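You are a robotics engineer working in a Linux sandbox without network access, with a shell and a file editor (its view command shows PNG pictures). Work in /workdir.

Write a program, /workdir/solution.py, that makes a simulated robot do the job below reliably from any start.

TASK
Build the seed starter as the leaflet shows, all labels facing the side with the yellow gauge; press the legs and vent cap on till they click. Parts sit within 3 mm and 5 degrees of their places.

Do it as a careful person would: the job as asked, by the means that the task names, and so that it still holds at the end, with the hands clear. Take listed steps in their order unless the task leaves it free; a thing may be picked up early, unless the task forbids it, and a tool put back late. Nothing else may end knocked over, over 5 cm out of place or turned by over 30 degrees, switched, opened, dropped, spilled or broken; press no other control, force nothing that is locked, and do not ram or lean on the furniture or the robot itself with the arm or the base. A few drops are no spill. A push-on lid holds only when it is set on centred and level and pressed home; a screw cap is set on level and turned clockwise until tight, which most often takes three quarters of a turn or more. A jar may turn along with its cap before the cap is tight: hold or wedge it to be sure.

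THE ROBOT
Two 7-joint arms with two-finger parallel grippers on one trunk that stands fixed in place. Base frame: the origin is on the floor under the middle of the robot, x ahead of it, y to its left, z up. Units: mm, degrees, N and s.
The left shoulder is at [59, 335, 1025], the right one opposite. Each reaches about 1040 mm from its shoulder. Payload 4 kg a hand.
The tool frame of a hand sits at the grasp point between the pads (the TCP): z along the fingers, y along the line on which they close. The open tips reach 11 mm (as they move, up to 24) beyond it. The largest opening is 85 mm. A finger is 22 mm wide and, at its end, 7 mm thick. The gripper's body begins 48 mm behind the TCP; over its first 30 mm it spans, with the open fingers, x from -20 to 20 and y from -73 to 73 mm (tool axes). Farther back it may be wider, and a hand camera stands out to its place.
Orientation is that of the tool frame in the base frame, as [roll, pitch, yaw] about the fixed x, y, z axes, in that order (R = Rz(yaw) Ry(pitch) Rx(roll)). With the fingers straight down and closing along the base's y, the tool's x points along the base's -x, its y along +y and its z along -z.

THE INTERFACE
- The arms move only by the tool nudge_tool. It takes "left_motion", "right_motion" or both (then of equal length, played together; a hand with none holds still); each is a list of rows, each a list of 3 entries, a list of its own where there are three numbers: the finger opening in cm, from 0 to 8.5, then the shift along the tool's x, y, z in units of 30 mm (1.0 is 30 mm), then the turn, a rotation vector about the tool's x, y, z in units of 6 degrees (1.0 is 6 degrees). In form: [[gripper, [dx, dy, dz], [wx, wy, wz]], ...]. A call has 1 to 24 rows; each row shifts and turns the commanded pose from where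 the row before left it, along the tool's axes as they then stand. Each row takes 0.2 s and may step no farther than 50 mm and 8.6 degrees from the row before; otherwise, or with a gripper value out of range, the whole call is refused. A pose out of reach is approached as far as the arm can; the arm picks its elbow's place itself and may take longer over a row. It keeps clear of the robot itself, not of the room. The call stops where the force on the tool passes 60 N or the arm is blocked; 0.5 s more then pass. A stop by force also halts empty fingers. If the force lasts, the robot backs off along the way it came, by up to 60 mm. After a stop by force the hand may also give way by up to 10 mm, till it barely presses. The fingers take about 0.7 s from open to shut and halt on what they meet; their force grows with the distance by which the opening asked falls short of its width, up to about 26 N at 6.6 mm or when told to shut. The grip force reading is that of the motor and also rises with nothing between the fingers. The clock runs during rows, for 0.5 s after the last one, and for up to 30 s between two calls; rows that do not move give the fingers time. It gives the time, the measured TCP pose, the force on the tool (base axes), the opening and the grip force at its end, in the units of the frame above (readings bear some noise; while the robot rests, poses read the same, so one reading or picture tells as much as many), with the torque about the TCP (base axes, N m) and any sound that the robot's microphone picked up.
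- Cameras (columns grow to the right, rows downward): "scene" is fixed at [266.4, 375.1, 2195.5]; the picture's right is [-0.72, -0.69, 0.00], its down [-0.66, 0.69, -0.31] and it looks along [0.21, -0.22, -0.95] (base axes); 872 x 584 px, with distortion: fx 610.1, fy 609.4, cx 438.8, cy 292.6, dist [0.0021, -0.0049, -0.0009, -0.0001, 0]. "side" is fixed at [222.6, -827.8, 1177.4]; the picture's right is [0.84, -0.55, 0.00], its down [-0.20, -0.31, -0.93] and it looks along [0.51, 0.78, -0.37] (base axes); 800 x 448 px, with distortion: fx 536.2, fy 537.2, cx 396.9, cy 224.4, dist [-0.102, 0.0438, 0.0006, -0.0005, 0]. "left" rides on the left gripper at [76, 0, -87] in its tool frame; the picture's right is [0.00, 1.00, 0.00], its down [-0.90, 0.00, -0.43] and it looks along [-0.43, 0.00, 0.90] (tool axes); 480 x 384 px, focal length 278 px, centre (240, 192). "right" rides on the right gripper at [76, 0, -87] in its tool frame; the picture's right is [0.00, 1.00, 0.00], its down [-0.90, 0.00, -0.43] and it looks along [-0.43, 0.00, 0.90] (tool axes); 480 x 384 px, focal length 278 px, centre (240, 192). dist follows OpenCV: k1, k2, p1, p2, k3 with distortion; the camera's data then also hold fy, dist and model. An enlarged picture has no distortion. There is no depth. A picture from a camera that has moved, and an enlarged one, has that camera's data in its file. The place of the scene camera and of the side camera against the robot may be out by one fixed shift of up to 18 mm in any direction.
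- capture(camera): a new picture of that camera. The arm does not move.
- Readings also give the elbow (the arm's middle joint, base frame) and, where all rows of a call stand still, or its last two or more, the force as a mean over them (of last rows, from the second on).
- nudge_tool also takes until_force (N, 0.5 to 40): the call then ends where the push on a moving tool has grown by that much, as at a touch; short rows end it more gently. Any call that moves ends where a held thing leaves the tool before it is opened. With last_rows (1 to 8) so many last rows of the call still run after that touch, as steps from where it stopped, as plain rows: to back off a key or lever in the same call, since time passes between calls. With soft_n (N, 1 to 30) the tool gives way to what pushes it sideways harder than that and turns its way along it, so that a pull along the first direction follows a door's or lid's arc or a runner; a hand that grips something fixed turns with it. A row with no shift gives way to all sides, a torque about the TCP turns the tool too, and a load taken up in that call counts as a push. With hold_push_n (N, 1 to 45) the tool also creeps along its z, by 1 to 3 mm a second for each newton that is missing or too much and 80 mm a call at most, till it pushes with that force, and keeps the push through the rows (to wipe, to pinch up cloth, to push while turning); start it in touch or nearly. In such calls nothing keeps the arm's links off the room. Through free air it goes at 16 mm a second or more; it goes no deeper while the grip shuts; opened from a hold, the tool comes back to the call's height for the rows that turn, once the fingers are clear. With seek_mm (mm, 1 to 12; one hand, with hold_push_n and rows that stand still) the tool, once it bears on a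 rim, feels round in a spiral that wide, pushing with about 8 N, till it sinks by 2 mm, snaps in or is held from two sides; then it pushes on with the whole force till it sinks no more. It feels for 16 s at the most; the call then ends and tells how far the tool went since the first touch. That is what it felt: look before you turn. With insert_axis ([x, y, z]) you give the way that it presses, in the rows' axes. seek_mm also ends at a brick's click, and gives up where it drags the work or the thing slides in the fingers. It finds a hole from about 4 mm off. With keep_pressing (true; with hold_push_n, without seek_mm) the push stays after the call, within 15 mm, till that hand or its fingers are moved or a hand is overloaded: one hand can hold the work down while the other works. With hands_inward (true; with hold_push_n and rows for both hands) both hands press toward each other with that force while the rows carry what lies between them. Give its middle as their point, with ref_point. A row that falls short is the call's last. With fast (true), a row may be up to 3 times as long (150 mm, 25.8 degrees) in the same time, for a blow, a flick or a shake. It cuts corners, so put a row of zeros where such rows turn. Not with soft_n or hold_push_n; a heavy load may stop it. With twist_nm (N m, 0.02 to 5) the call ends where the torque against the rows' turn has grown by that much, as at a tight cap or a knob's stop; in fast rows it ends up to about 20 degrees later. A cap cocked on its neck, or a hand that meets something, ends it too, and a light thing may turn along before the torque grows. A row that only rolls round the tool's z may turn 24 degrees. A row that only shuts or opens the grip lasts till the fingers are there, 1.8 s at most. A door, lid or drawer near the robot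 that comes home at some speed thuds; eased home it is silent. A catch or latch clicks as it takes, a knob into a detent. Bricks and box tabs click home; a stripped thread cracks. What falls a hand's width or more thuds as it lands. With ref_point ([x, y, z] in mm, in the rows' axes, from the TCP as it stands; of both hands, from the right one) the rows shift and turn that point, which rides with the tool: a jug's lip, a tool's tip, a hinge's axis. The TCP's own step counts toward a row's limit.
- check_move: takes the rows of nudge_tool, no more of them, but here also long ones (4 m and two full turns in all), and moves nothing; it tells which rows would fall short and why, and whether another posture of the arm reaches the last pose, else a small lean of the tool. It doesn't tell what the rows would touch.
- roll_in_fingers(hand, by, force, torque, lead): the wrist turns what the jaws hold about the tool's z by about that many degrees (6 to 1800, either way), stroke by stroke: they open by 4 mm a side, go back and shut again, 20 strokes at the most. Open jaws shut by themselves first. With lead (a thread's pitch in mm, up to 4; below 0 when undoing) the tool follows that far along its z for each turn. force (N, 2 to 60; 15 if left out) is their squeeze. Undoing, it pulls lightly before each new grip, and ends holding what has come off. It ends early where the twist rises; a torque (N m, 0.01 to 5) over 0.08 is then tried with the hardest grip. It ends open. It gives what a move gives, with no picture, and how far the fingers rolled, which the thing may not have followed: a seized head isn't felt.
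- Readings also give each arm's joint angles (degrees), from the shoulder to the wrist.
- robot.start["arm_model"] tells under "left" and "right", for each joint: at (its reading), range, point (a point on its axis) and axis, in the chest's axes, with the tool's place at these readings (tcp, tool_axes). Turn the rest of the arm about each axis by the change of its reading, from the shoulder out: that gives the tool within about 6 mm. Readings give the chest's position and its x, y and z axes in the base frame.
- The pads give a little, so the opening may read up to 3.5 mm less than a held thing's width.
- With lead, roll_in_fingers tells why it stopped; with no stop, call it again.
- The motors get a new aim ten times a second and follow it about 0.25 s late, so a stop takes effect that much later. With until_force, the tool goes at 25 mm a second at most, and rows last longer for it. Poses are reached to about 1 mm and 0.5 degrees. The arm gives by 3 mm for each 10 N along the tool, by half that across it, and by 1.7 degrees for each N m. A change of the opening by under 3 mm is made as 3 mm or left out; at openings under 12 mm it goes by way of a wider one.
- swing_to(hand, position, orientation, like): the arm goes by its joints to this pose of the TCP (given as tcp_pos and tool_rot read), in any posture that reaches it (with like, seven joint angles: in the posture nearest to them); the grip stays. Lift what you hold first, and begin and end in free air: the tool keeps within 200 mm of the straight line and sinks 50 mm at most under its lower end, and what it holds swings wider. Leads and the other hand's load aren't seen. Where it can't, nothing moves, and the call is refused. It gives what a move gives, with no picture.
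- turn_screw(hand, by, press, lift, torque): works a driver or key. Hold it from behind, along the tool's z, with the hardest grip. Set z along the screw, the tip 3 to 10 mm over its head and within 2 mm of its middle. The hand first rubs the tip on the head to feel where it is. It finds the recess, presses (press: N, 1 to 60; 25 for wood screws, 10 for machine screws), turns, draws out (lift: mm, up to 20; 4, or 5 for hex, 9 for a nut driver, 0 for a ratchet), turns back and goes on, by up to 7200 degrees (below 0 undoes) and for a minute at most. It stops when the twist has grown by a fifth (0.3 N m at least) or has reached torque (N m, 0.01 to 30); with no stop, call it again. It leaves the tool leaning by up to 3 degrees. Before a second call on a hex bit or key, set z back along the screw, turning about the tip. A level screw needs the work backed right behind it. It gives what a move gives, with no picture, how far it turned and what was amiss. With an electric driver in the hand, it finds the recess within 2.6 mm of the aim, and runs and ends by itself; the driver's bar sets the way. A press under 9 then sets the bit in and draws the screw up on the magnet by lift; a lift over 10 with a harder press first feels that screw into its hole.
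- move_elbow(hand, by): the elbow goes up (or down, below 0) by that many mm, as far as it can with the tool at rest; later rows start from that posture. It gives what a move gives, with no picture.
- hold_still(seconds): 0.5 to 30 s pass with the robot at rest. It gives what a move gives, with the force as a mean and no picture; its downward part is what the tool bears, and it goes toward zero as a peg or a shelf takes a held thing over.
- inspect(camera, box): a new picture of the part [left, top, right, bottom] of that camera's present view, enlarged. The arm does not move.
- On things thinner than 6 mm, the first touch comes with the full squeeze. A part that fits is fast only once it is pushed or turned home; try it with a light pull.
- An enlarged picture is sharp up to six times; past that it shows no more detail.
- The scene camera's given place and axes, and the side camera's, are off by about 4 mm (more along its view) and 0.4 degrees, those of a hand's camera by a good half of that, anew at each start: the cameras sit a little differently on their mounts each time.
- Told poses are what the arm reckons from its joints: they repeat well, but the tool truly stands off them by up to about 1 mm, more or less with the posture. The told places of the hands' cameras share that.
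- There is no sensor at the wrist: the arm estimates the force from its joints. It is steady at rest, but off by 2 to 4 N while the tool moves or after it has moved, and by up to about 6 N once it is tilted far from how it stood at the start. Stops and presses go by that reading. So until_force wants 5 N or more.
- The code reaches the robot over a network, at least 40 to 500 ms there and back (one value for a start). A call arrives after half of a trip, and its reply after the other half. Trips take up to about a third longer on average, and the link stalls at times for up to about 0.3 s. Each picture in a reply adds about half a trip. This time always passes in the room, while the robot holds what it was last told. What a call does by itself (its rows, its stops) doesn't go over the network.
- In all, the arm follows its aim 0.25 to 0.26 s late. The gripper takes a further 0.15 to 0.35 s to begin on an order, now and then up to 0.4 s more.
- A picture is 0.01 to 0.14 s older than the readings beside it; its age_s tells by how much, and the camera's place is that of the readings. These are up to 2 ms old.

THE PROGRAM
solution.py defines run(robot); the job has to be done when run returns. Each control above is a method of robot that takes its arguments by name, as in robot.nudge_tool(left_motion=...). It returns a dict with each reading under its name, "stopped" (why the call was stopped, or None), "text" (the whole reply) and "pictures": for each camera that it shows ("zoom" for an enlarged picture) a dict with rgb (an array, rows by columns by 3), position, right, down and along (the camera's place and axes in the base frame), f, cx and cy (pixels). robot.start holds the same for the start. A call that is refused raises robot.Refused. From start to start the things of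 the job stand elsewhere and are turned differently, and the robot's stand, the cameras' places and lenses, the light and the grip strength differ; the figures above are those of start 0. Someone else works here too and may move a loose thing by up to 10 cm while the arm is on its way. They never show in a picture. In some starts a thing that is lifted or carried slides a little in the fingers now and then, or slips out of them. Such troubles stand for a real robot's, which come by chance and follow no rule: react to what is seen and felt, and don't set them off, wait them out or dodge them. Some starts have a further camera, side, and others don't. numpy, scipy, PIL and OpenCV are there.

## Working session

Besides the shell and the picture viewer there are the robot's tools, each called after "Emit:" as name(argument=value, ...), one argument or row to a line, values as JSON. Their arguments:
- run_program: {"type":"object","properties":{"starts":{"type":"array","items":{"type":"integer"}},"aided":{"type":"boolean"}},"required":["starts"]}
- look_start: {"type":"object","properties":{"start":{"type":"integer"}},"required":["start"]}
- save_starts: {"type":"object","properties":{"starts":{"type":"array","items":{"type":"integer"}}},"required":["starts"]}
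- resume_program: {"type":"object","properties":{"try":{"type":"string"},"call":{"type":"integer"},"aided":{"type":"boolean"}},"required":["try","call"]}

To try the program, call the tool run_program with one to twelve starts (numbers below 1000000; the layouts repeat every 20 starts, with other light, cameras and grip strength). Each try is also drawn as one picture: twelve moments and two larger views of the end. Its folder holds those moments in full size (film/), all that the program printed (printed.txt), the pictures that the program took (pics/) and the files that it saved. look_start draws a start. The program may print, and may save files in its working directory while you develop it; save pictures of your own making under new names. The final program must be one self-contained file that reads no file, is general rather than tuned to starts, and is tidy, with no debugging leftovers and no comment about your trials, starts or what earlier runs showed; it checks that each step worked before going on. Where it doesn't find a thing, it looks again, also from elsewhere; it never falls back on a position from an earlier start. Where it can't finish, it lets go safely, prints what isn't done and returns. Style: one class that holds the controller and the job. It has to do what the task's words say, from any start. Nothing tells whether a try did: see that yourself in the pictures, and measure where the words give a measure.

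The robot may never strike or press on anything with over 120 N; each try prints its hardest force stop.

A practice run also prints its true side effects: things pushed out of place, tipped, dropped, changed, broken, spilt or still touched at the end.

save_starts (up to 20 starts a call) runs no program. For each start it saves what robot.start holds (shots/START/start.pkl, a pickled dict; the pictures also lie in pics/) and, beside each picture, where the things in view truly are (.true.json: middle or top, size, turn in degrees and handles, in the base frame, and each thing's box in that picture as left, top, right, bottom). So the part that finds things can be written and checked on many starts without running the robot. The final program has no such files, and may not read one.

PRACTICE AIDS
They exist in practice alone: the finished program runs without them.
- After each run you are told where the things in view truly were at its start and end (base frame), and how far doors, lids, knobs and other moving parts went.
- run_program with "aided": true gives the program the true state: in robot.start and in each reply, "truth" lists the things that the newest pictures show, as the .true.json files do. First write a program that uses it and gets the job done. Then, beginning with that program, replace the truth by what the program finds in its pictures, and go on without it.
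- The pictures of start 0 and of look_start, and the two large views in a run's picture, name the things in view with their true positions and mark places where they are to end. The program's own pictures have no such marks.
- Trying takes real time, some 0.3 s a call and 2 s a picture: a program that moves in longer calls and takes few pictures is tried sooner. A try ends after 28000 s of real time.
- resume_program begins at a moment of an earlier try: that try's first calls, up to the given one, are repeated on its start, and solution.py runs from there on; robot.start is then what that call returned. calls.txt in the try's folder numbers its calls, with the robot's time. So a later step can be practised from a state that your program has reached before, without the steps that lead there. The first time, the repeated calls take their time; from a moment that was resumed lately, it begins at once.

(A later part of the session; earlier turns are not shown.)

```bash
cd /workdir && cat src/45_survey.py src/50_plan.py
```

```text
    def recognise(self, pictures, kind, spot):
        """A thing of this kind at a spot of the table, with the score of its outlines."""
        x, y, yaw = spot
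        spread = {"deck": (5, 5, 4, 4, 4, 3), "dome": (9, 9, 1, 0.3, 0.3, 4),
                  "pot": (4, 4, 1, 0.3, 0.3, 10), "leg": (3, 3, 0.5, 0.5, 0.5, 8),
                  "tray": (5, 5, 1, 0.3, 0.3, 3)}.get(kind, (4, 4, 1, 0.3, 0.3, 3))
        if kind == "leg":
            guesses = [lying((x, y, self.table + 8), yaw + turn, 50) for turn in (90, -90)]
        else:
            guesses = [upright((x, y, self.table + (12 if kind == "deck" else 0)), yaw)]
        pose, score = max((self.fit(pictures, kind, guess, spread) for guess in guesses),
                          key=lambda found: found[1])
        if kind == "pot":
            pose = self.along_slot(pictures, pose)
        return Record(kind=kind, pose=pose, score=score)

    def along_slot(self, pictures, pose):
        """A pot's pose, turned so that its dark slot lies along its y axis."""
        line = np.c_[np.zeros(8), [-9, -8, -7, -6, 6, 7, 8, 9], np.full(8, 57.0)]

        def lightness(turned):
            points = carried(turned, line)
            return sum(np.log(self.sample(picture, self.project(picture, points)[0][None])
                              + 8).mean() for picture in pictures
                       if self.in_sight(picture, carried(pose, [(0, 0, 57)]))[0])
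        return min((pose, pose @ upright((0, 0, 0), 90)), key=lightness)

    def standing(self):
        """All known things that are in no hand."""
        held = [load.thing for load in self.load.values() if load]
        return [thing for thing in self.things if not any(thing is each for each in held)]

    def screens(self, hand, thing):
        """What may hide a thing from a hand's camera."""
        solids = [(other.pose, SHAPES[other.kind].boxes[-1:] if other.kind == "dome"
                   else SHAPES[other.kind].boxes) for other in self.standing()
                  if other is not thing and other is not getattr(thing, "part_of", None)
                  and np.linalg.norm(other.pose[:3, 3] - thing.pose[:3, 3]) < 260]
        return solids

    def views(self, hand, point, distance):
        """Reachable poses, clear of all things, from which a hand's camera looks at a point."""
        tools = np.array([tool_pose(point, heading, lean) @ pose_at(
            -carried(CAMERA_MOUNT, (0, -0.15 * distance, distance)))
            for heading in range(-180, 180, 15) for lean in (0, 12, 25, 38, 50)])
        costs = self.strain(hand, tools)
        return [(cost, tool) for cost, tool in zip(costs, tools)
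                if cost < 6 and self.aloft(hand, tool)[2, 3] < tool[2, 3] + 5]

    def calibrate(self, hand, guess):
        """Finds the tray and how this hand's camera sits on its mount, from several views."""
        self.give_way(hand)
        self.grip[hand] = 85.0
        arm = azimuth(guess[:3, 3] - self.shoulder[hand])
        pegs = np.array([(x, y, 12) for x, y in PEG_PLACES])
        sightings = []
        for turn, lean, distance in ((0, 25, 300), (-55, 25, 280), (-100, 0, 290), (0, 50, 300),
                                     (55, 25, 280), (100, 0, 290)):
            options = self.views(hand, guess[:3, 3], distance)
            if not options:
                continue
            _, tool = min(options, key=lambda option: option[0] + (
                (self.heading(hand, option[1]) - arm - turn) / 15) ** 2
                + ((180 - tilt_of(option[1]) - lean) / 20) ** 2)
            self.travel(hand, tool)
            picture = self.capture(hand)
            spots = self.spot([picture], np.tile(guess[:2, 3], 2) + (-200, -240, 200, 240),
                              ["tray"])["tray"]
            if not spots:
                continue
            pose = self.recognise([picture], "tray", spots[0]).pose
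            pose, score = self.fit([picture], "tray", pose, (2, 2, 4, 0.6, 0.6, 1))
            if pose[:3, 0] @ guess[:3, 0] < 0:
                pose = pose @ upright((0, 0, 0), 180)
            if score > 0.5:
                guess = pose
                seen = pegs[self.in_sight(picture, carried(pose, pegs + (0, 0, 1)))]
                sightings.append((picture, seen, self.project(picture, carried(pose, seen))[0]))
        if len(sightings) < 3:
            raise Unfinished("finding the tray")

        def misses(values):
            tray, error = upright(values[:3], values[3]), pose_at(values[4:7], values[7:])
            found = [values[4:7] / 2 * 0.2, values[7:] / 0.25 * 0.2]
            for picture, seen, pixels in sightings:
                picture.pose = picture.told @ error
                found.append((self.project(picture, carried(tray, seen))[0] - pixels).ravel())
            return np.concatenate(found)
        values = least_squares(misses, np.r_[guess[:3, 3], turn_of(guess)[2], np.zeros(6)],
                               loss="soft_l1", f_scale=0.5).x
        self.camera_error[hand] = pose_at(values[4:7], values[7:])
        return upright(values[:3], values[3])

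    def gauge_side(self, pictures, tray):
        """The tray's pose, turned so that the yellow gauge lies towards its -x."""
        def yellowness(pose):
            middle = carried(pose, (-100, 0, 0))
            view = self.top_view(pictures, np.tile(middle[:2], 2) + (-25, -25, 25, 25),
                                 self.table + 25)
            return np.nansum(np.maximum(view[..., 1] - view[..., 2] - 0.6, 0))
        return max((tray, tray @ upright((0, 0, 0), 180)), key=yellowness)

    def bench(self):
        """The part of the table that the job takes up."""
        return np.tile(self.tray.pose[:2, 3], 2) + (-260, -660, 400, 660)

    def scene_pictures(self):
        """The scene camera's view of the bench, whole and in enlarged pieces."""
        for hand in HANDS:
            self.park(hand)
        whole = self.capture("scene")
        area = self.bench()
        cells = np.array([(x, y, self.table) for x in np.linspace(*area[::2], 12)
                          for y in np.linspace(*area[1::2], 24)])
        pixels, depth = self.project(whole, cells[self.in_sight(whole, cells)])
        size = np.array(whole.rgb.shape[1::-1])
        tile = size * min(whole.focal[0] / np.median(depth), 1.0)
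        low, high = np.maximum(pixels.min(0) - 8, 0), np.minimum(pixels.max(0) + 8, size)
        counts = np.maximum(np.ceil((high - low - tile) / (0.92 * tile)), 0).astype(int) + 1
        corners = [np.minimum(corner, size - tile)
                   for corner in product(*map(np.linspace, low, high - tile, counts))]
        return [whole] + [self.enlarge("scene", corner, corner + tile) for corner in corners
                          if ((pixels > corner) & (pixels < corner + tile)).all(1).sum() > 6]

    def find_tray(self):
        """Locates the tray and makes all three cameras agree about it."""
        for hand in HANDS:
            self.park(hand)
        whole = self.capture("scene")
        spots = self.spot([whole], (250, -500, 1050, 500), ["tray"])["tray"]
        if not spots:
            raise Unfinished("finding the tray")
        seen = upright((*spots[0][:2], self.table), wrapped(2 * spots[0][2]) / 2)
        left = self.calibrate("left", seen)
        right = self.calibrate("right", left)
        yaw = turn_of(left)[2] + turn_of(inverse(left) @ right)[2] / 2
        self.tray = Record(kind="tray", pose=upright((left + right)[:3, 3] / 2, yaw), loose=False)
        self.table = self.tray.pose[2, 3]
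        self.things = [self.tray]
        self.park("right")
        pixels, _ = self.project(whole, carried(seen, oblong(140, 180, 0)))
        close = [self.enlarge("scene", np.maximum(pixels.min(0), 0), pixels.max(0))]
        for spread in ((7, 7, 12, 0.3, 0.3, 3), (1, 1, 8, 0.2, 0.2, 0.5)):
            seen, _ = self.fit(close, "tray", seen, spread)
        self.camera_error["scene"] = self.tray.pose @ inverse(seen)
        close[0].pose = self.camera_error["scene"] @ close[0].told
        self.tray.pose = self.gauge_side(close, self.tray.pose)

    def take_stock(self, pictures, area, kinds):
        """Adds the loose things that the pictures show and that are not known yet."""
        for kind, spots in self.spot(pictures, area, kinds).items():
            known = [thing for thing in self.things if thing.kind == kind]
            if len(known) >= SIGHTS[kind].count:
                continue
            found = [self.recognise(pictures[-max(len(pictures) - 1, 1):], kind, spot)
                     for spot in spots]
            for thing in sorted(found, key=lambda thing: -thing.score):
                middle = middle_of(thing)
                taken = any(np.hypot(*(middle_of(other) - middle)[:2]) < 14 + (kind == "pot") * 25
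                            for other in known) or (kind == "block" and self.gap(
                                [middle], [t for t in self.things if t.kind == "rack"])[0] < 5)
                if thing.score > SIGHTS[kind].sure and not taken and len(known) < SIGHTS[kind].count:
                    thing.loose, thing.barred = True, []
                    known.append(thing)
                    self.things.append(thing)

    def survey(self):
        """Forgets where the loose things were and finds them with the scene camera."""
        pictures = self.scene_pictures()
        kinds = [kind for kind in SIGHTS if kind != "tray"]
        self.things = [thing for thing in self.things if not (thing.loose and thing.kind in kinds)]
        self.take_stock(pictures, self.bench(), kinds)

    def read_rack(self):
        """Looks at the rack and notes which label stands in which of its slots."""
        self.things = [thing for thing in self.things
                       if not (thing.loose and thing.kind in LABEL_ORDER)]
        rack = next((thing for thing in self.things if thing.kind == "rack"), None)
        if not rack:
            return
        middle = carried(rack.pose, (0, 0, 50))
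        options = [(cost + ((abs(np.degrees(np.arcsin((tool @ CAMERA_MOUNT)[:3, 2] @ rack.pose[:3, 0])))
                             - 30) / 8) ** 2 + 4 * (tool[:3, 1] @ rack.pose[:3, 0]) ** 2, hand, tool)
                   for hand in HANDS for cost, tool in self.views(hand, middle, 270)]
        if not options:
            return
        _, hand, tool = min(options, key=lambda option: option[0])
        self.give_way(hand)
        self.grip[hand] = 85.0
        self.travel(hand, tool)
        picture = self.close_up(hand, carried(rack.pose, skin([box(20, 116, 0, 86)], 500)), 15)
        rack.pose, _ = self.fit([picture], "rack", rack.pose, (4, 4, 0.5, 0.2, 0.2, 2))
        if rack.pose[0, 0] < 0:
            rack.pose = rack.pose @ upright((0, 0, 0), 180)
        for place in RACK_PLACES:
            foot = rack.pose @ pose_at((0, place, RACK_FLOOR))
            fits = [(*self.fit([picture], kind, foot, (1.5, 2, 0.5, 1, 2, 2),
                               screens=[(rack.pose, SHAPES["rack"].boxes)]), kind)
                    for kind in LABEL_ORDER]
            face = carried(foot, list(product([0], (-7, -6, 6, 7), (50, 60, 70))))
            red, green, blue = np.median(np.log(self.sample(
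                picture, self.project(picture, face)[0][None]) + 8)[0], axis=0)
            colour = np.argmax([red - green - 0.5, green - blue - 0.55, blue - red - 0.2])
            pose, score, kind = fits[colour]
            if score > 0.5:
                self.things.append(Record(kind=kind, pose=pose, loose=True, barred=[]))

    # ------------------------------------------------------------------------ choosing grasps

    def strain(self, hand, tools):
        """How hard poses are for an arm with its elbow up; infinite where it cannot."""
        wrist = self.wrist(hand, tools)
        span = np.linalg.norm(wrist, axis=-1)
        droop = np.arccos(np.clip((span ** 2 + FOREARM ** 2 - UPPER_ARM ** 2)
                                  / (2 * span * FOREARM), -1, 1))
        pitch, turn = np.arcsin(wrist[..., 2] / span) - droop, np.radians(azimuth(wrist))
        forearm = np.stack([np.cos(pitch) * np.cos(turn), np.cos(pitch) * np.sin(turn),
                            np.sin(pitch)], -1)
        bend = np.degrees(np.arccos(np.clip((forearm * tools[..., :3, 2]).sum(-1), -1, 1)))
        twist = abs(self.heading(hand, tools) - np.degrees(turn))
        excess = [(span - 680) / 30, (380 - span) / 50, (bend - 95) / 10, (28 - bend) / 12,
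                  (twist - 90) / 40]
        able = (span < LONGEST_SPAN - 2) & (span > 290) & (bend < 112) & (twist < 155)
        return np.where(able, (np.maximum(excess, 0) ** 2).sum(0), np.inf)

    def effort(self, hand, tools, lift):
        """The strain of poses together with that of the way straight up from them."""
        above = tools.copy()
        above[..., 2, 3] += lift
        return np.maximum(self.strain(hand, tools), self.strain(hand, above))

    @staticmethod
    def gap(points, things):
        """The distance of each point from the nearest of the things."""
        points = np.asarray(points, float)
        nearest = np.full(len(points), np.inf)
        for thing in things:
            local = carried(inverse(thing.pose), points)[:, None]
            boxes = SHAPES[thing.kind].boxes
            outside = np.maximum(np.maximum(boxes[:, :3] - local, local - boxes[:, 3:]), 0)
            nearest = np.minimum(nearest, np.sqrt((outside ** 2).sum(-1).min(-1)))
        return nearest

    def crowding(self, tool, opening, thing):
        """How close the hand comes to all else but a thing; infinite where it would touch."""
        fingers, body = (carried(tool, points) for points in hand_points(round(opening)))
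        near = [other for other in self.standing() if other is not thing
                and np.linalg.norm(other.pose[:2, 3] - tool[:2, 3]) < 330]
        top = max(carried(other.pose, SHAPES[other.kind].points)[:, 2].max()
                  for other in near + [self.tray]) + 25
        finger_gap = self.gap(fingers[fingers[:, 2] < top], near).min(initial=np.inf)
        body_gap = min(self.gap(body[body[:, 2] < top], near).min(initial=np.inf),
                       body[:, 2].min() - self.table, self.leaflet_gap(tool, body))
        if finger_gap < 0.8 or body_gap < 6:
            return np.inf
        return (max(5 - finger_gap, 0) / 2) ** 2 + (max(20 - body_gap, 0) / 8) ** 2

    def leaflet_gap(self, tool, points):
        """The leaflet leans back from behind the tray and from behind all that lies there."""
        tray = self.tray.pose[:3, 3]
        foot = max(tray[0] + 135, tool[0, 3] + 25)
        points = points[abs(points[:, 1] - tray[1]) < 260]
        return (0.77 * (foot - points[:, 0]) + 0.64 * (points[:, 2] - self.table)).min(
            initial=np.inf)

    def grasps(self, thing):
        """Ways to hold a thing as it stands now, as tool poses in its own frame."""
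        leans = (-30, -15, 0, 10, 20, 30, 38, 45)
        around = range(0, 360, 15)
        if thing.kind == "leg":
            level = inverse(thing.pose) @ upright(middle_of(thing) - (0, 0, 8),
                                                  azimuth(thing.pose[:3, 2]))
            found = [grasp((x, 0, 2), heading, lean, 16) for lean in leans
                     for heading in (0, 180) for x in (-5, -15, 6)]
            found += [grasp((0, 0, 2), heading, lean, 50, 1) for lean in leans
                      for heading in (90, 270)]
            for each in found:
                each.tool = level @ each.tool
            return found
        if thing.kind == "deck":
            depth = np.clip(self.table + 2.5 - thing.pose[2, 3], -7, 0)
            return [grasp((x, 0, depth), heading, lean, width, cost) for lean in leans
                    for x, width, cost, headings in ((0, 24, 0, (90, 270)), (29, 72, 1, (0, 180)),
                                                     (-29, 72, 1, (0, 180)))
                    for heading in headings]
        if thing.kind == "pot":
            return [grasp((0, 0, 48), heading, lean, 50) for lean in leans
                    for heading in (0, 90, 180, 270)]
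        if thing.kind == "dome":
            return [grasp((0, 0, 88), heading, lean, 30) for lean in leans for heading in around]
        if thing.kind == "cap":
            return [grasp((0, 0, 2), heading, lean, 38) for lean in leans for heading in around]
        return [grasp((0, 0, 56), heading, lean, width, cost) for lean in leans
                for width, cost, headings in ((2.2, 0, (90, 270)), (18, 1.5, (0, 180)))
                for heading in headings]

    def giving_grasps(self, leg):
        """Holds on a lying leg's socket end, which leave the rest free for the other hand."""
        level = inverse(leg.pose) @ upright(middle_of(leg) - (0, 0, 8), azimuth(leg.pose[:3, 2]))
        found = [grasp((x, 0, 2), 180, lean, 16, cost)
                 for lean in (-15, 0, 15) for x, cost in ((-18, 0), (-22, 1))]
        for each in found:
            each.tool = level @ each.tool
        return found

    def plan(self, thing, grasps, seats, hands=HANDS, fetch=True):
        """The easiest clear way to take a thing and to set it on one of the seats, or None."""
        options = []
        tools = np.array([each.tool for each in grasps])
        for hand in hands:
            costs = np.array([each.cost for each in grasps])[:, None]
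            if fetch:
                costs = costs + self.effort(hand, thing.pose @ tools, 60)[:, None]
            if seats:
                costs = costs + self.effort(hand, np.array(seats)[None] @ tools[:, None],
                                            ENTRY[thing.kind] + 15)
            options += [(costs[index], hand, *index) for index in zip(*np.where(costs < 30))]
        best, plays = None, {}
        for cost, hand, number, place in sorted(options)[:400]:
            if best and cost >= best.cost:
                break
            hold = grasps[number]
            if fetch and number not in plays:
                plays[number] = self.best_play(thing, hold)
            crowd, play = plays.get(number, (0, 16))
            cost, drop = cost + crowd, 0.0
            if seats and cost < np.inf:
                crowd, drop = min(
                    (self.crowding(raised(seats[place] @ hold.tool, drop), hold.width + 5, thing)
                     + drop / 5, drop) for drop in ((0, 10) if thing.kind == "pot" else (0,)))
                cost += crowd
            if cost < (best.cost if best else np.inf):
                best = Record(cost=cost, hand=hand, grasp=hold, play=play, drop=drop,
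                              seat=seats[place] if seats else None)
        return best

    def best_play(self, thing, hold):
        """The crowding of a grasp with the widest opening that suits the place."""
        tool = thing.pose @ hold.tool
        if any(np.linalg.norm(tool[:3, 3] - bar[:3, 3]) < 15 and abs(tool[:3, 1] @ bar[:3, 1]) > 0.9
               for bar in thing.barred):
            return np.inf, 0
        best = (np.inf, 0)
        for play in (16, 10, 5):
            opening = np.clip(hold.width + play, 12, 85)
            best = min(best, (self.crowding(tool, opening, thing) + (16 - play) / 8, play))
            if best[0] < 0.7:
                break
        return best

    @staticmethod
    def like_seats(kind, seat):
        """All poses that a part's symmetry makes as good as a seat."""
        count = 1 if kind in LABEL_ORDER else SHAPES[kind].turns or 24
        return [seat @ upright((0, 0, 0), 360 * k / count) for k in range(count)]
```

```bash
cd /workdir && cat dev/hook.py dev/build.py dev/x_survey.py; ls runs/011_start0; cat runs/011_start0/log.txt; cat runs/011_start6/log.txt
```

```text
# ---- development hook: logging and overlays
import pickle, time as _time
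np.set_printoptions(suppress=True, precision=2, linewidth=200)
_LOG = open('log.txt', 'w'); _B = SeedStarterBuilder; _N = Record(calls=0, pics=0, fits=0, depth=0)
def log(*a): print('  ' * _N.depth + ' '.join(str(x) for x in a), file=_LOG, flush=True)
def P(T): return '[%.1f %.1f %.1f | yaw %.1f tilt %.1f]' % (*T[:3, 3], azimuth(T[:3, 2]) if 45 < tilt_of(T) < 135 else azimuth(T[:3, 0]), tilt_of(T))
def _s(v):
    if isinstance(v, np.ndarray) and v.shape == (4, 4): return P(v)
    if isinstance(v, Record):
        if hasattr(v, 'grasp'): return 'plan(%s cost %.1f lean %s w %s play %s drop %s)' % (v.hand, v.cost, v.grasp.lean, v.grasp.width, v.play, v.drop)
        if hasattr(v, 'kind') and hasattr(v, 'pose'): return v.kind + P(v.pose)
        return 'rec'
    if isinstance(v, (list, tuple)): return '(%s)' % ','.join(_s(x) for x in v) if len(v) < 4 else '<%d>' % len(v)
    if isinstance(v, float): return '%.2f' % v
    return str(v)[:60]
def _wrap(name):
    f = getattr(_B, name, None)
    if not f: return
    def g(self, *a, **k):
        log('>', name, *[_s(x) for x in a], '@%d t=%.0f' % (_N.calls, self.readings['time_s'])); _N.depth += 1
        try: r = f(self, *a, **k)
        finally: _N.depth -= 1
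        if r is not None: log('<', name, _s(r))
        return r
    setattr(_B, name, g)
for _n in 'find_tray calibrate survey sweep read_rack install pick hand_over seat_load press put_aside check_seat look_at feel_down check_load straighten'.split(): _wrap(_n)
class _Count:
    def __init__(s, r): s._r = r; s.start = r.start; s.Refused = r.Refused
    def __getattr__(s, n):
        f = getattr(s._r, n)
        def g(**k):
            _N.calls += 1
            try: r = f(**k)
            except s._r.Refused as e: log('REFUSED', n, e); raise
            if r.get('stopped') and 'as much as was asked' not in r['stopped']: log('STOP', r['stopped'][:150])
            if r.get('heard'): log('HEARD', r['heard'], '@%d' % _N.calls)
            for l in r['text'].split('\n'):
                if 'reach' in l or 'slid' in l or 'slip' in l: log('NOTE', l[:200])
            return r
        return g
_fit = _B.fit
def _fit2(self, pictures, kind, guess, spread, pivot=None, screens=()):
    pose, score = _fit(self, pictures, kind, guess, spread, pivot, screens)
    pic = pictures[0]
    if pic.camera != 'scene':
        _N.fits += 1; im = np.ascontiguousarray(pic.rgb[:, :, ::-1].clip(0, 255).astype(np.uint8))
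        for T, c in ((guess, (255, 0, 255)), (pose, (0, 255, 255))):
            for u in self.project(pic, carried(T, self.outline(pic, kind, T, screens)[0]))[0]: cv2.circle(im, (int(u[0] * 16), int(u[1] * 16)), 12, c, -1, cv2.LINE_AA, 4)
        name = 'f%03d' % _N.fits; cv2.putText(im, '%s %.2f' % (kind, score), (150, 14), 0, .45, (0, 255, 255)); cv2.imwrite(name + '.jpg', im)
        pickle.dump(dict(pic={**vars(pic), 'rgb': pic.rgb.clip(0, 255).round().astype(np.uint8)}, kind=kind, guess=guess, spread=spread, pivot=pivot, screens=list(screens), pose=pose), open(name + '.pkl', 'wb'))
        pv = upright(carried(guess, (0, 0, SHAPES[kind].height / 2))) if pivot is None else pivot
        d = inverse(pv) @ pose @ inverse(guess) @ pv
        log(name, kind, '%.2f' % score, P(pose), 'd', d[:3, 3].round(1), turn_of(d).round(1))
    return pose, score
_B.fit = _fit2
_init = _B.__init__
def _init2(self, robot): _init(self, _Count(robot))
_B.__init__ = _init2
def dump(b):
    for t in b.things: log('   ', t.kind, P(t.pose), 'mid', middle_of(t).round(1), 'loose' if t.loose else 'fixed', round(getattr(t, 'score', 0), 2))
import glob,sys
def text(): return ''.join(open(f).read() for f in sorted(glob.glob('/workdir/src/*.py')))
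def load():
    g={'__name__':'sol'}; t=text(); open('/tmp/sol.py','w').write(t); exec(compile(t,'/tmp/sol.py','exec'),g); return g
if __name__=='__main__':
    t=text()
    for f in sys.argv[1:]: t+='\n\n'+open(f).read()
    compile(t,'solution.py','exec'); open('/workdir/solution.py','w').write(t)
def run(robot):
    b = SeedStarterBuilder(robot); b.find_tray()
    for h in HANDS: log(h, 'err', b.camera_error[h][:3, 3], turn_of(b.camera_error[h]), 'bias', b.bias[h])
    b.survey(); b.read_rack(); dump(b)
    pickle.dump(dict(things=b.things, table=b.table, err=b.camera_error), open('state.pkl', 'wb'))
    for h in HANDS:
        b.set_grip(h, 30); p = b.enlarge(h, (190, 190), (290, 270)); pickle.dump(dict(p=p, w=b.readings[h + '_grip_width']), open('fing_%s.pkl' % h, 'wb'))
    log('calls', _N.calls, 'time', b.readings['time_s'])
calls.txt
f001.jpg
f001.pkl
f002.jpg
f002.pkl
f003.jpg
f003.pkl
f004.jpg
f004.pkl
f005.jpg
f005.pkl
f006.jpg
f006.pkl
f007.jpg
f007.pkl
f008.jpg
f008.pkl
f009.jpg
f009.pkl
f010.jpg
f010.pkl
f011.jpg
f011.pkl
f012.jpg
f012.pkl
f013.jpg
f013.pkl
f014.jpg
f014.pkl
f015.jpg
f015.pkl
f016.jpg
f016.pkl
f017.jpg
f017.pkl
f018.jpg
f018.pkl
f019.jpg
f019.pkl
f020.jpg
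f020.pkl
f021.jpg
f021.pkl
f022.jpg
f022.pkl
f023.jpg
f023.pkl
f024.jpg
f024.pkl
f025.jpg
f025.pkl
f026.jpg
f026.pkl
f027.jpg
f027.pkl
f028.jpg
f028.pkl
f029.jpg
f029.pkl
f030.jpg
f030.pkl
f031.jpg
f031.pkl
f032.jpg
f032.pkl
f033.jpg
f033.pkl
f034.jpg
f034.pkl
f035.jpg
f035.pkl
f036.jpg
f036.pkl
f037.jpg
f037.pkl
f038.jpg
f038.pkl
f039.jpg
f039.pkl
f040.jpg
f040.pkl
f041.jpg
f041.pkl
f042.jpg
f042.pkl
f043.jpg
f043.pkl
film
film.png
fing_left.pkl
fing_right.pkl
log.txt
pics
printed.txt
solution.py
state.pkl
> find_tray @0 t=0
  > calibrate left [730.0 22.0 740.0 | yaw 0.0 tilt 0.0] @5 t=17
    f001 tray 0.95 [711.5 18.9 743.9 | yaw -0.1 tilt 0.2] d [1.5 5.  3.9] [-0.1 -0.1 -0.1]
    f002 tray 0.96 [711.5 19.0 744.2 | yaw -0.0 tilt 0.2] d [-0.   0.   0.3] [ 0.  -0.1  0. ]
    f003 tray 0.98 [711.5 21.6 744.2 | yaw -0.0 tilt 0.2] d [ 4.  -1.3  4.2] [-0.2 -0.1 -6. ]
    f004 tray 0.98 [711.5 21.6 744.6 | yaw -0.0 tilt 0.4] d [-0.   0.   0.4] [-0.  -0.3 -0. ]
    f005 tray 0.99 [711.8 22.1 743.9 | yaw -0.0 tilt 0.2] d [2.2 2.5 3.9] [-0.2 -0.1 -0. ]
    f006 tray 0.99 [711.8 22.1 744.4 | yaw -0.0 tilt 0.4] d [-0.   0.   0.5] [-0.1 -0.1  0. ]
    f007 tray 0.83 [710.6 19.5 743.4 | yaw 0.1 tilt 0.4] d [-3.3  5.3  3.4] [ 0.1 -0.4  0.1]
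    f008 tray 0.82 [709.4 19.3 744.3 | yaw 0.6 tilt 1.1] d [-1.3 -0.4  0.9] [ 0.6 -0.4  0.5]
    f009 tray 0.99 [713.5 16.8 744.4 | yaw -0.1 tilt 0.1] d [ 2.  -2.5  4.4] [ 0.  -0.  -0.1]
    f010 tray 0.99 [713.4 16.8 744.6 | yaw -0.1 tilt 0.0] d [-0.  -0.   0.2] [-0.  0. -0.]
    f011 tray 0.95 [714.0 16.9 743.9 | yaw -0.1 tilt 0.2] d [2.6 4.1 3.9] [ 0.1  0.2 -0.1]
    f012 tray 0.96 [714.0 17.0 744.3 | yaw -0.1 tilt 0.4] d [0.  0.  0.4] [-0.   0.2 -0. ]
  < calibrate [714.2 19.9 741.2 | yaw -0.2 tilt 0.0]
  > calibrate right [714.2 19.9 741.2 | yaw -0.2 tilt 0.0] @18 t=49
    f013 tray 0.96 [716.0 14.8 743.0 | yaw -0.2 tilt 0.0] d [1.8 0.9 3. ] [-0.  -0.  -0.2]
    f014 tray 0.96 [716.0 14.8 743.3 | yaw -0.2 tilt 0.1] d [-0.1  0.   0.2] [-0. -0.  0.]
    f015 tray 0.96 [714.0 16.4 743.9 | yaw -0.2 tilt 0.2] d [2.  5.6 3.9] [-0.1 -0.1 -0.2]
    f016 tray 0.98 [713.9 16.5 744.1 | yaw -0.2 tilt 0.3] d [-0.1  0.1  0.2] [-0.1 -0.1 -0. ]
    f017 tray 0.92 [713.7 17.6 743.3 | yaw -0.2 tilt 0.4] d [1.7 5.1 3.3] [-0.3 -0.3 -0.2]
    f018 tray 0.94 [713.6 17.7 743.5 | yaw -0.1 tilt 0.4] d [-0.1  0.1  0.2] [-0.  -0.1  0. ]
    f019 tray 0.80 [715.2 11.9 742.2 | yaw -0.4 tilt 0.4] d [-2.5 -1.7  2.2] [-0.2 -0.4 -0.4]
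    f020 tray 0.80 [713.7 12.1 742.9 | yaw -0.7 tilt 1.1] d [-1.7  0.3  0.7] [-0.4 -0.6 -0.3]
    f021 tray 0.98 [717.6 15.8 743.7 | yaw -0.2 tilt 0.3] d [5.9 3.6 3.7] [ 0.3  0.1 -0.2]
    f022 tray 0.96 [717.6 15.7 743.9 | yaw -0.2 tilt 0.4] d [ 0.  -0.1  0.2] [ 0.1 -0.  -0. ]
    f023 tray 0.98 [717.5 16.8 743.3 | yaw -0.2 tilt 0.1] d [-2.2 -0.9  3.3] [ 0.1 -0.  -0.2]
    f024 tray 0.98 [717.5 16.9 743.7 | yaw -0.2 tilt 0.1] d [-0.   0.1  0.4] [-0.1 -0.1 -0. ]
  < calibrate [716.1 17.1 736.0 | yaw -0.2 tilt 0.0]
left err [-3.16 -3.42  3.14] [-0.23  0.15  0.18] bias [-1.16  0.34  0.22]
right err [-0.06 -2.45  7.63] [-0.27 -0.33  0.01] bias [-0.26 -0.63 -0.73]
> survey @37 t=104
> read_rack @44 t=104
  f025 rack 0.74 [635.9 -292.1 738.5 | yaw 175.4 tilt 0.0] d [1.9 4.1 0. ] [ 0. -0.  0.]
  f026 red label 0.13 [628.1 -386.3 744.5 | yaw -4.8 tilt 0.2] d [-0.   0.6 -0. ] [-0.   0.2 -0.1]
  f027 yellow label 0.09 [628.1 -386.5 744.5 | yaw -4.7 tilt 0.1] d [-0.1  0.3 -0. ] [-0.   0.1 -0.1]
  f028 blue label 0.94 [627.4 -389.3 744.6 | yaw -5.6 tilt 1.7] d [ 0.2 -3.   0.1] [ 0.8  1.5 -1. ]
  f029 red label 0.28 [631.4 -349.0 744.5 | yaw -4.6 tilt 0.8] d [ 0.6 -0.  -0. ] [-0.   0.8  0.1]
  f030 yellow label 0.94 [631.5 -352.5 744.5 | yaw -5.7 tilt 0.8] d [ 0.6 -3.8  0. ] [ 0.5  0.6 -1.1]
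  f031 blue label 0.30 [630.9 -346.9 744.5 | yaw -4.7 tilt 2.9] d [ 1.7  2.1 -0.1] [-0.1  2.9 -0.1]
  f032 red label 0.95 [634.8 -315.9 744.5 | yaw -5.1 tilt 0.3] d [ 0.4 -5.  -0. ] [ 0.3  0.1 -0.5]
  f033 yellow label 0.40 [634.7 -313.0 744.5 | yaw -4.7 tilt 2.0] d [ 1.7 -1.9 -0.1] [ 0.   2.  -0.1]
  f034 blue label 0.00 [634.4 -311.2 744.5 | yaw -4.7 tilt 0.0] d [-0.  -0.1  0. ] [-0. -0. -0.]
  f035 red label 0.21 [637.5 -272.8 744.5 | yaw -4.6 tilt 0.4] d [ 0.3  0.4 -0. ] [-0.1  0.4  0.1]
  f036 yellow label 0.14 [637.5 -273.0 744.5 | yaw -4.6 tilt 0.3] d [ 0.2  0.3 -0. ] [-0.   0.3 -0. ]
  f037 blue label 0.93 [637.5 -278.5 744.5 | yaw -4.5 tilt 0.7] d [ 0.3 -5.7 -0.1] [0.6 0.4 0.1]
  f038 red label 0.95 [639.1 -241.2 744.5 | yaw -4.2 tilt 1.4] d [-0.5 -6.2 -0.1] [0.4 1.4 0.5]
  f039 yellow label 0.15 [640.6 -235.1 744.6 | yaw -4.6 tilt 0.3] d [ 0.3  0.2 -0. ] [-0.   0.3  0.1]
  f040 blue label 0.30 [641.8 -230.2 744.7 | yaw -5.5 tilt 2.9] d [3.2 5.7 0. ] [-0.8  2.8 -0.8]
  f041 red label 0.05 [643.7 -197.6 744.6 | yaw -4.6 tilt 0.6] d [ 0.4 -0.1 -0. ] [0.  0.6 0. ]
  f042 yellow label 1.00 [641.3 -203.8 744.4 | yaw -3.8 tilt 2.1] d [-1.  -6.8 -0.2] [0.6 2.  0.8]
  f043 blue label 0.40 [643.7 -198.2 744.5 | yaw -4.9 tilt 2.2] d [ 1.6 -0.8 -0.1] [ 0.1  2.2 -0.2]
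    tray [715.1 18.5 738.6 | yaw -0.2 tilt 0.0] mid [715.1  18.5 753.1] fixed 0
    deck [853.1 -340.6 741.8 | yaw 13.3 tilt 3.1] mid [ 853.1 -340.3  748.3] loose 0.8
    dome [909.5 404.7 737.8 | yaw 104.9 tilt 0.6] mid [910.  404.6 792.3] loose 0.52
    rack [635.9 -292.1 738.5 | yaw -4.6 tilt 0.0] mid [ 635.9 -292.2  753.5] loose 0.68
    block [562.1 -279.6 738.3 | yaw -0.4 tilt 0.2] mid [ 562.1 -279.5  745.3] loose 1.0
    pot [881.6 161.0 738.1 | yaw 30.2 tilt 0.5] mid [881.7 160.7 768.6] loose 0.89
    pot [625.1 280.6 737.2 | yaw 133.1 tilt 0.8] mid [624.9 280.2 767.7] loose 0.67
    pot [553.3 15.1 738.1 | yaw 118.5 tilt 0.4] mid [553.3  14.9 768.6] loose 0.66
    pot [557.8 390.8 737.5 | yaw 152.3 tilt 1.0] mid [557.4 390.5 768. ] loose 0.65
    pot [558.8 172.0 736.4 | yaw 160.8 tilt 0.3] mid [558.6 171.9 766.9] loose 0.6
    pot [611.3 543.2 738.1 | yaw 103.0 tilt 0.1] mid [611.2 543.2 768.6] loose 0.58
    cap [759.1 216.8 738.7 | yaw 0.3 tilt 0.0] mid [759.1 216.8 746.7] loose 0.99
    leg [535.4 -83.1 746.6 | yaw 33.1 tilt 90.0] mid [556.3 -69.4 746.6] loose 1.0
    leg [643.2 -457.1 746.6 | yaw 6.7 tilt 90.0] mid [ 668.1 -454.1  746.6] loose 0.92
    leg [694.1 -249.2 746.5 | yaw 93.8 tilt 89.9] mid [ 692.5 -224.2  746.5] loose 0.89
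    leg [526.5 -355.2 746.6 | yaw -69.1 tilt 90.1] mid [ 535.4 -378.5  746.6] loose 0.89
    blue label [627.4 -389.3 744.6 | yaw -5.6 tilt 1.7] mid [ 628.5 -389.8  784.6] loose 0
    yellow label [631.5 -352.5 744.5 | yaw -5.7 tilt 0.8] mid [ 631.9 -352.8  784.5] loose 0
    red label [634.8 -315.9 744.5 | yaw -5.1 tilt 0.3] mid [ 634.8 -316.1  784.5] loose 0
    blue label [637.5 -278.5 744.5 | yaw -4.5 tilt 0.7] mid [ 637.8 -278.9  784.5] loose 0
    red label [639.1 -241.2 744.5 | yaw -4.2 tilt 1.4] mid [ 640.  -241.5  784.4] loose 0
    yellow label [641.3 -203.8 744.4 | yaw -3.8 tilt 2.1] mid [ 642.7 -204.3  784.4] loose 0
calls 52 time 128.0
> find_tray @0 t=0
  > calibrate left [626.0 60.0 740.0 | yaw 0.0 tilt 0.0] @5 t=16
    f001 tray 0.94 [616.7 69.4 741.0 | yaw 0.2 tilt 0.1] d [0.7 3.4 1. ] [-0.1 -0.   0.2]
    f002 tray 0.95 [616.7 69.5 741.1 | yaw 0.2 tilt 0.2] d [-0.   0.1  0.1] [-0.1  0.  -0. ]
    f003 tray 0.92 [615.0 68.3 742.3 | yaw 0.1 tilt 0.1] d [ 2.4 -1.1  2.3] [0.  0.1 0.1]
    f004 tray 0.93 [615.1 68.2 742.6 | yaw 0.1 tilt 0.4] d [ 0.1 -0.2  0.3] [0.1 0.2 0. ]
    f005 tray 0.98 [612.9 68.7 740.8 | yaw 0.2 tilt 0.0] d [-0.2 -1.5  0.8] [ 0.  -0.   0.2]
    f006 tray 0.98 [612.8 68.7 740.9 | yaw 0.2 tilt 0.0] d [-0.   0.   0.1] [-0.  0. -0.]
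    f007 tray 0.94 [616.4 68.9 741.2 | yaw 0.1 tilt 0.2] d [1.5 2.2 1.2] [-0.1 -0.1  0.1]
    f008 tray 0.94 [616.4 69.0 741.2 | yaw 0.1 tilt 0.3] d [-0.   0.1  0. ] [-0.1 -0.1 -0. ]
    f009 tray 0.94 [615.2 72.7 740.7 | yaw 0.1 tilt 0.1] d [ 2.9 -0.2  0.7] [-0.1  0.1  0.1]
    f010 tray 0.94 [615.2 72.7 740.7 | yaw 0.1 tilt 0.3] d [0.  0.  0.1] [-0.1  0.1  0. ]
    f011 tray 0.92 [614.8 72.7 741.1 | yaw -0.0 tilt 0.1] d [1.6 4.  1.1] [-0.1  0.  -0. ]
    f012 tray 0.91 [614.9 72.8 741.3 | yaw 0.0 tilt 0.1] d [0.  0.  0.2] [-0. -0.  0.]
  < calibrate [614.0 70.6 742.1 | yaw 0.1 tilt 0.0]
  > calibrate right [614.0 70.6 742.1 | yaw 0.1 tilt 0.0] @20 t=47
    f013 tray 0.98 [614.0 72.3 739.5 | yaw 0.0 tilt 0.1] d [ 2.  -0.3 -0.5] [0.  0.1 0. ]
    f014 tray 0.98 [614.0 72.3 739.4 | yaw 0.0 tilt 0.2] d [ 0. -0. -0.] [0.  0.1 0. ]
    f015 tray 0.97 [614.7 71.5 739.3 | yaw 0.0 tilt 0.2] d [ 0.7  1.2 -0.7] [ 0.1 -0.1  0. ]
    f016 tray 0.97 [614.7 71.4 739.1 | yaw 0.0 tilt 0.4] d [-0.1 -0.  -0.2] [ 0.  -0.2  0. ]
    f017 tray 0.93 [615.6 70.6 739.5 | yaw 0.1 tilt 0.3] d [ 0.8  1.3 -0.5] [-0.3 -0.   0.1]
    f018 tray 0.92 [615.6 70.8 739.6 | yaw 0.1 tilt 0.5] d [0.1 0.2 0.1] [-0.2  0.   0.1]
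    f019 tray 0.96 [614.3 72.2 739.3 | yaw -0.0 tilt 0.1] d [ 0.7  1.4 -0.7] [ 0.1 -0.  -0. ]
    f020 tray 0.96 [614.3 72.1 739.2 | yaw -0.0 tilt 0.2] d [ 0.  -0.1 -0.1] [ 0.1 -0.   0. ]
    f021 tray 0.98 [613.1 71.2 739.7 | yaw 0.0 tilt 0.1] d [ 0.8  5.  -0.3] [-0.  -0.1  0. ]
    f022 tray 0.98 [613.1 71.2 739.6 | yaw 0.0 tilt 0.2] d [-0.  0. -0.] [-0.  -0.1  0. ]
    f023 tray 0.95 [613.6 69.4 739.1 | yaw -0.0 tilt 0.1] d [ 0.5  2.2 -0.9] [ 0.1 -0.  -0. ]
    f024 tray 0.95 [613.7 69.4 738.9 | yaw -0.0 tilt 0.1] d [ 0.   0.  -0.1] [-0.  -0.1 -0. ]
  < calibrate [614.3 70.4 740.3 | yaw 0.2 tilt 0.0]
left err [ 1.04  1.96 -0.3 ] [-0.12 -0.18  0.02] bias [-0.54  1.26  0.54]
right err [ 0.66 -1.54 -1.32] [-0.41  0.16 -0.2 ] bias [-0.7  -0.6  -0.83]
> survey @40 t=92
> read_rack @47 t=92
  f025 rack 0.83 [545.3 -193.2 740.6 | yaw 0.5 tilt 0.3] d [-0.3  0.1  0. ] [ 0. -0.  0.]
  f026 red label 0.17 [546.0 -287.8 746.5 | yaw 0.4 tilt 0.3] d [-0.1  0.5 -0. ] [-0.1 -0.  -0.1]
  f027 yellow label 0.06 [546.1 -288.0 746.5 | yaw 0.5 tilt 0.2] d [-0.1  0.3 -0. ] [-0.  -0.1  0. ]
  f028 blue label 0.96 [545.7 -290.5 746.6 | yaw 0.1 tilt 1.8] d [ 0.5 -2.8  0.1] [ 0.7  1.3 -0.4]
  f029 red label 0.26 [545.9 -250.2 746.5 | yaw 0.5 tilt 1.0] d [ 0.6  0.  -0. ] [-0.   0.7 -0. ]
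  f030 yellow label 0.96 [545.7 -253.4 746.6 | yaw 0.1 tilt 1.4] d [ 0.5 -3.5  0. ] [ 0.5  1.  -0.4]
  f031 blue label 0.17 [545.4 -249.5 746.6 | yaw 0.4 tilt 0.5] d [-0.3  0.7  0. ] [ 0.1  0.2 -0.1]
  f032 red label 0.88 [546.0 -216.5 746.6 | yaw 0.5 tilt 0.6] d [ 0.7 -4.3 -0. ] [-0.   0.3  0. ]
  f033 yellow label 0.38 [545.8 -213.6 746.6 | yaw 0.5 tilt 2.4] d [ 1.8 -1.3 -0.1] [-0.   2.1  0. ]
  f034 blue label 0.02 [545.5 -212.2 746.6 | yaw 0.5 tilt 0.2] d [-0.  0.  0.] [-0.  -0.1 -0. ]
  f035 red label 0.19 [545.2 -173.2 746.7 | yaw 0.5 tilt 0.7] d [ 0.4  1.1 -0. ] [-0.1  0.4  0. ]
  f036 yellow label 0.07 [545.2 -174.2 746.7 | yaw 0.5 tilt 0.3] d [ 0. -0. -0.] [0. 0. 0.]
  f037 blue label 0.98 [545.5 -179.0 746.6 | yaw 0.4 tilt 0.8] d [ 0.7 -4.7 -0. ] [ 0.   0.5 -0.1]
  f038 red label 0.96 [543.8 -141.0 746.7 | yaw 0.6 tilt 1.7] d [-0.1 -4.9 -0.1] [0.2 1.4 0.1]
  f039 yellow label 0.24 [545.0 -136.5 746.7 | yaw 0.6 tilt 2.4] d [ 1.7 -0.3 -0.1] [0.1 2.1 0.1]
  f040 blue label 0.09 [544.8 -136.5 746.7 | yaw 0.5 tilt 0.3] d [-0.1 -0.2  0. ] [ 0. -0. -0.]
  f041 red label 0.19 [544.2 -100.1 746.8 | yaw 0.7 tilt 0.8] d [-1.  -2.1 -0. ] [ 0.3 -1.   0.2]
  f042 yellow label 1.00 [542.5 -102.9 746.7 | yaw 0.7 tilt 2.5] d [-0.5 -4.9 -0.1] [0.3 2.1 0.1]
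  f043 blue label 0.38 [545.3 -98.0 746.8 | yaw -0.1 tilt 2.4] d [ 2.3  0.2 -0.1] [ 0.1  2.1 -0.6]
    tray [614.2 70.5 741.2 | yaw 0.2 tilt 0.0] mid [614.2  70.5 755.7] fixed 0
    deck [691.0 -244.8 743.9 | yaw 0.1 tilt 0.2] mid [ 691.  -244.8  750.4] loose 0.81
    dome [760.0 437.8 740.9 | yaw 30.9 tilt 0.4] mid [759.9 437.5 795.4] loose 0.45
    rack [545.3 -193.2 740.6 | yaw 0.5 tilt 0.3] mid [ 545.4 -193.3  755.6] loose 0.5
    block [460.3 -231.2 740.5 | yaw 0.0 tilt 0.2] mid [ 460.3 -231.2  747.5] loose 0.67
    pot [450.4 182.6 740.7 | yaw 55.2 tilt 0.1] mid [450.3 182.6 771.2] loose 0.84
    pot [555.4 468.9 740.6 | yaw 16.9 tilt 1.2] mid [555.6 468.3 771.1] loose 0.72
    pot [436.1 279.2 740.6 | yaw 65.4 tilt 0.1] mid [436.1 279.1 771.1] loose 0.72
    pot [446.6 460.8 740.6 | yaw 169.2 tilt 0.1] mid [446.5 460.8 771.1] loose 0.72
    pot [479.7 591.3 740.9 | yaw 68.5 tilt 0.1] mid [479.6 591.3 771.4] loose 0.68
    pot [521.0 313.3 740.0 | yaw 44.0 tilt 0.2] mid [521.1 313.4 770.5] loose 0.61
    cap [447.8 -62.9 741.1 | yaw -0.3 tilt 0.1] mid [447.8 -62.9 749.1] loose 1.0
    leg [696.8 -455.6 749.1 | yaw 122.2 tilt 89.9] mid [ 683.5 -434.5  749.1] loose 0.91
    leg [475.9 11.1 749.2 | yaw -143.7 tilt 90.1] mid [455.8  -3.7 749.2] loose 0.87
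    leg [587.0 -348.9 749.1 | yaw -112.8 tilt 90.1] mid [ 577.3 -372.   749.1] loose 0.83
    leg [431.0 -131.8 749.3 | yaw -97.6 tilt 90.0] mid [ 427.7 -156.6  749.3] loose 0.82
    blue label [545.7 -290.5 746.6 | yaw 0.1 tilt 1.8] mid [ 546.9 -291.1  786.6] loose 0
    yellow label [545.7 -253.4 746.6 | yaw 0.1 tilt 1.4] mid [ 546.6 -253.8  786.6] loose 0
    red label [546.0 -216.5 746.6 | yaw 0.5 tilt 0.6] mid [ 546.4 -216.6  786.6] loose 0
    blue label [545.5 -179.0 746.6 | yaw 0.4 tilt 0.8] mid [ 546.1 -179.   786.6] loose 0
    red label [543.8 -141.0 746.7 | yaw 0.6 tilt 1.7] mid [ 545.  -141.2  786.7] loose 0
    yellow label [542.5 -102.9 746.7 | yaw 0.7 tilt 2.5] mid [ 544.2 -103.2  786.7] loose 0
calls 55 time 107.5
```

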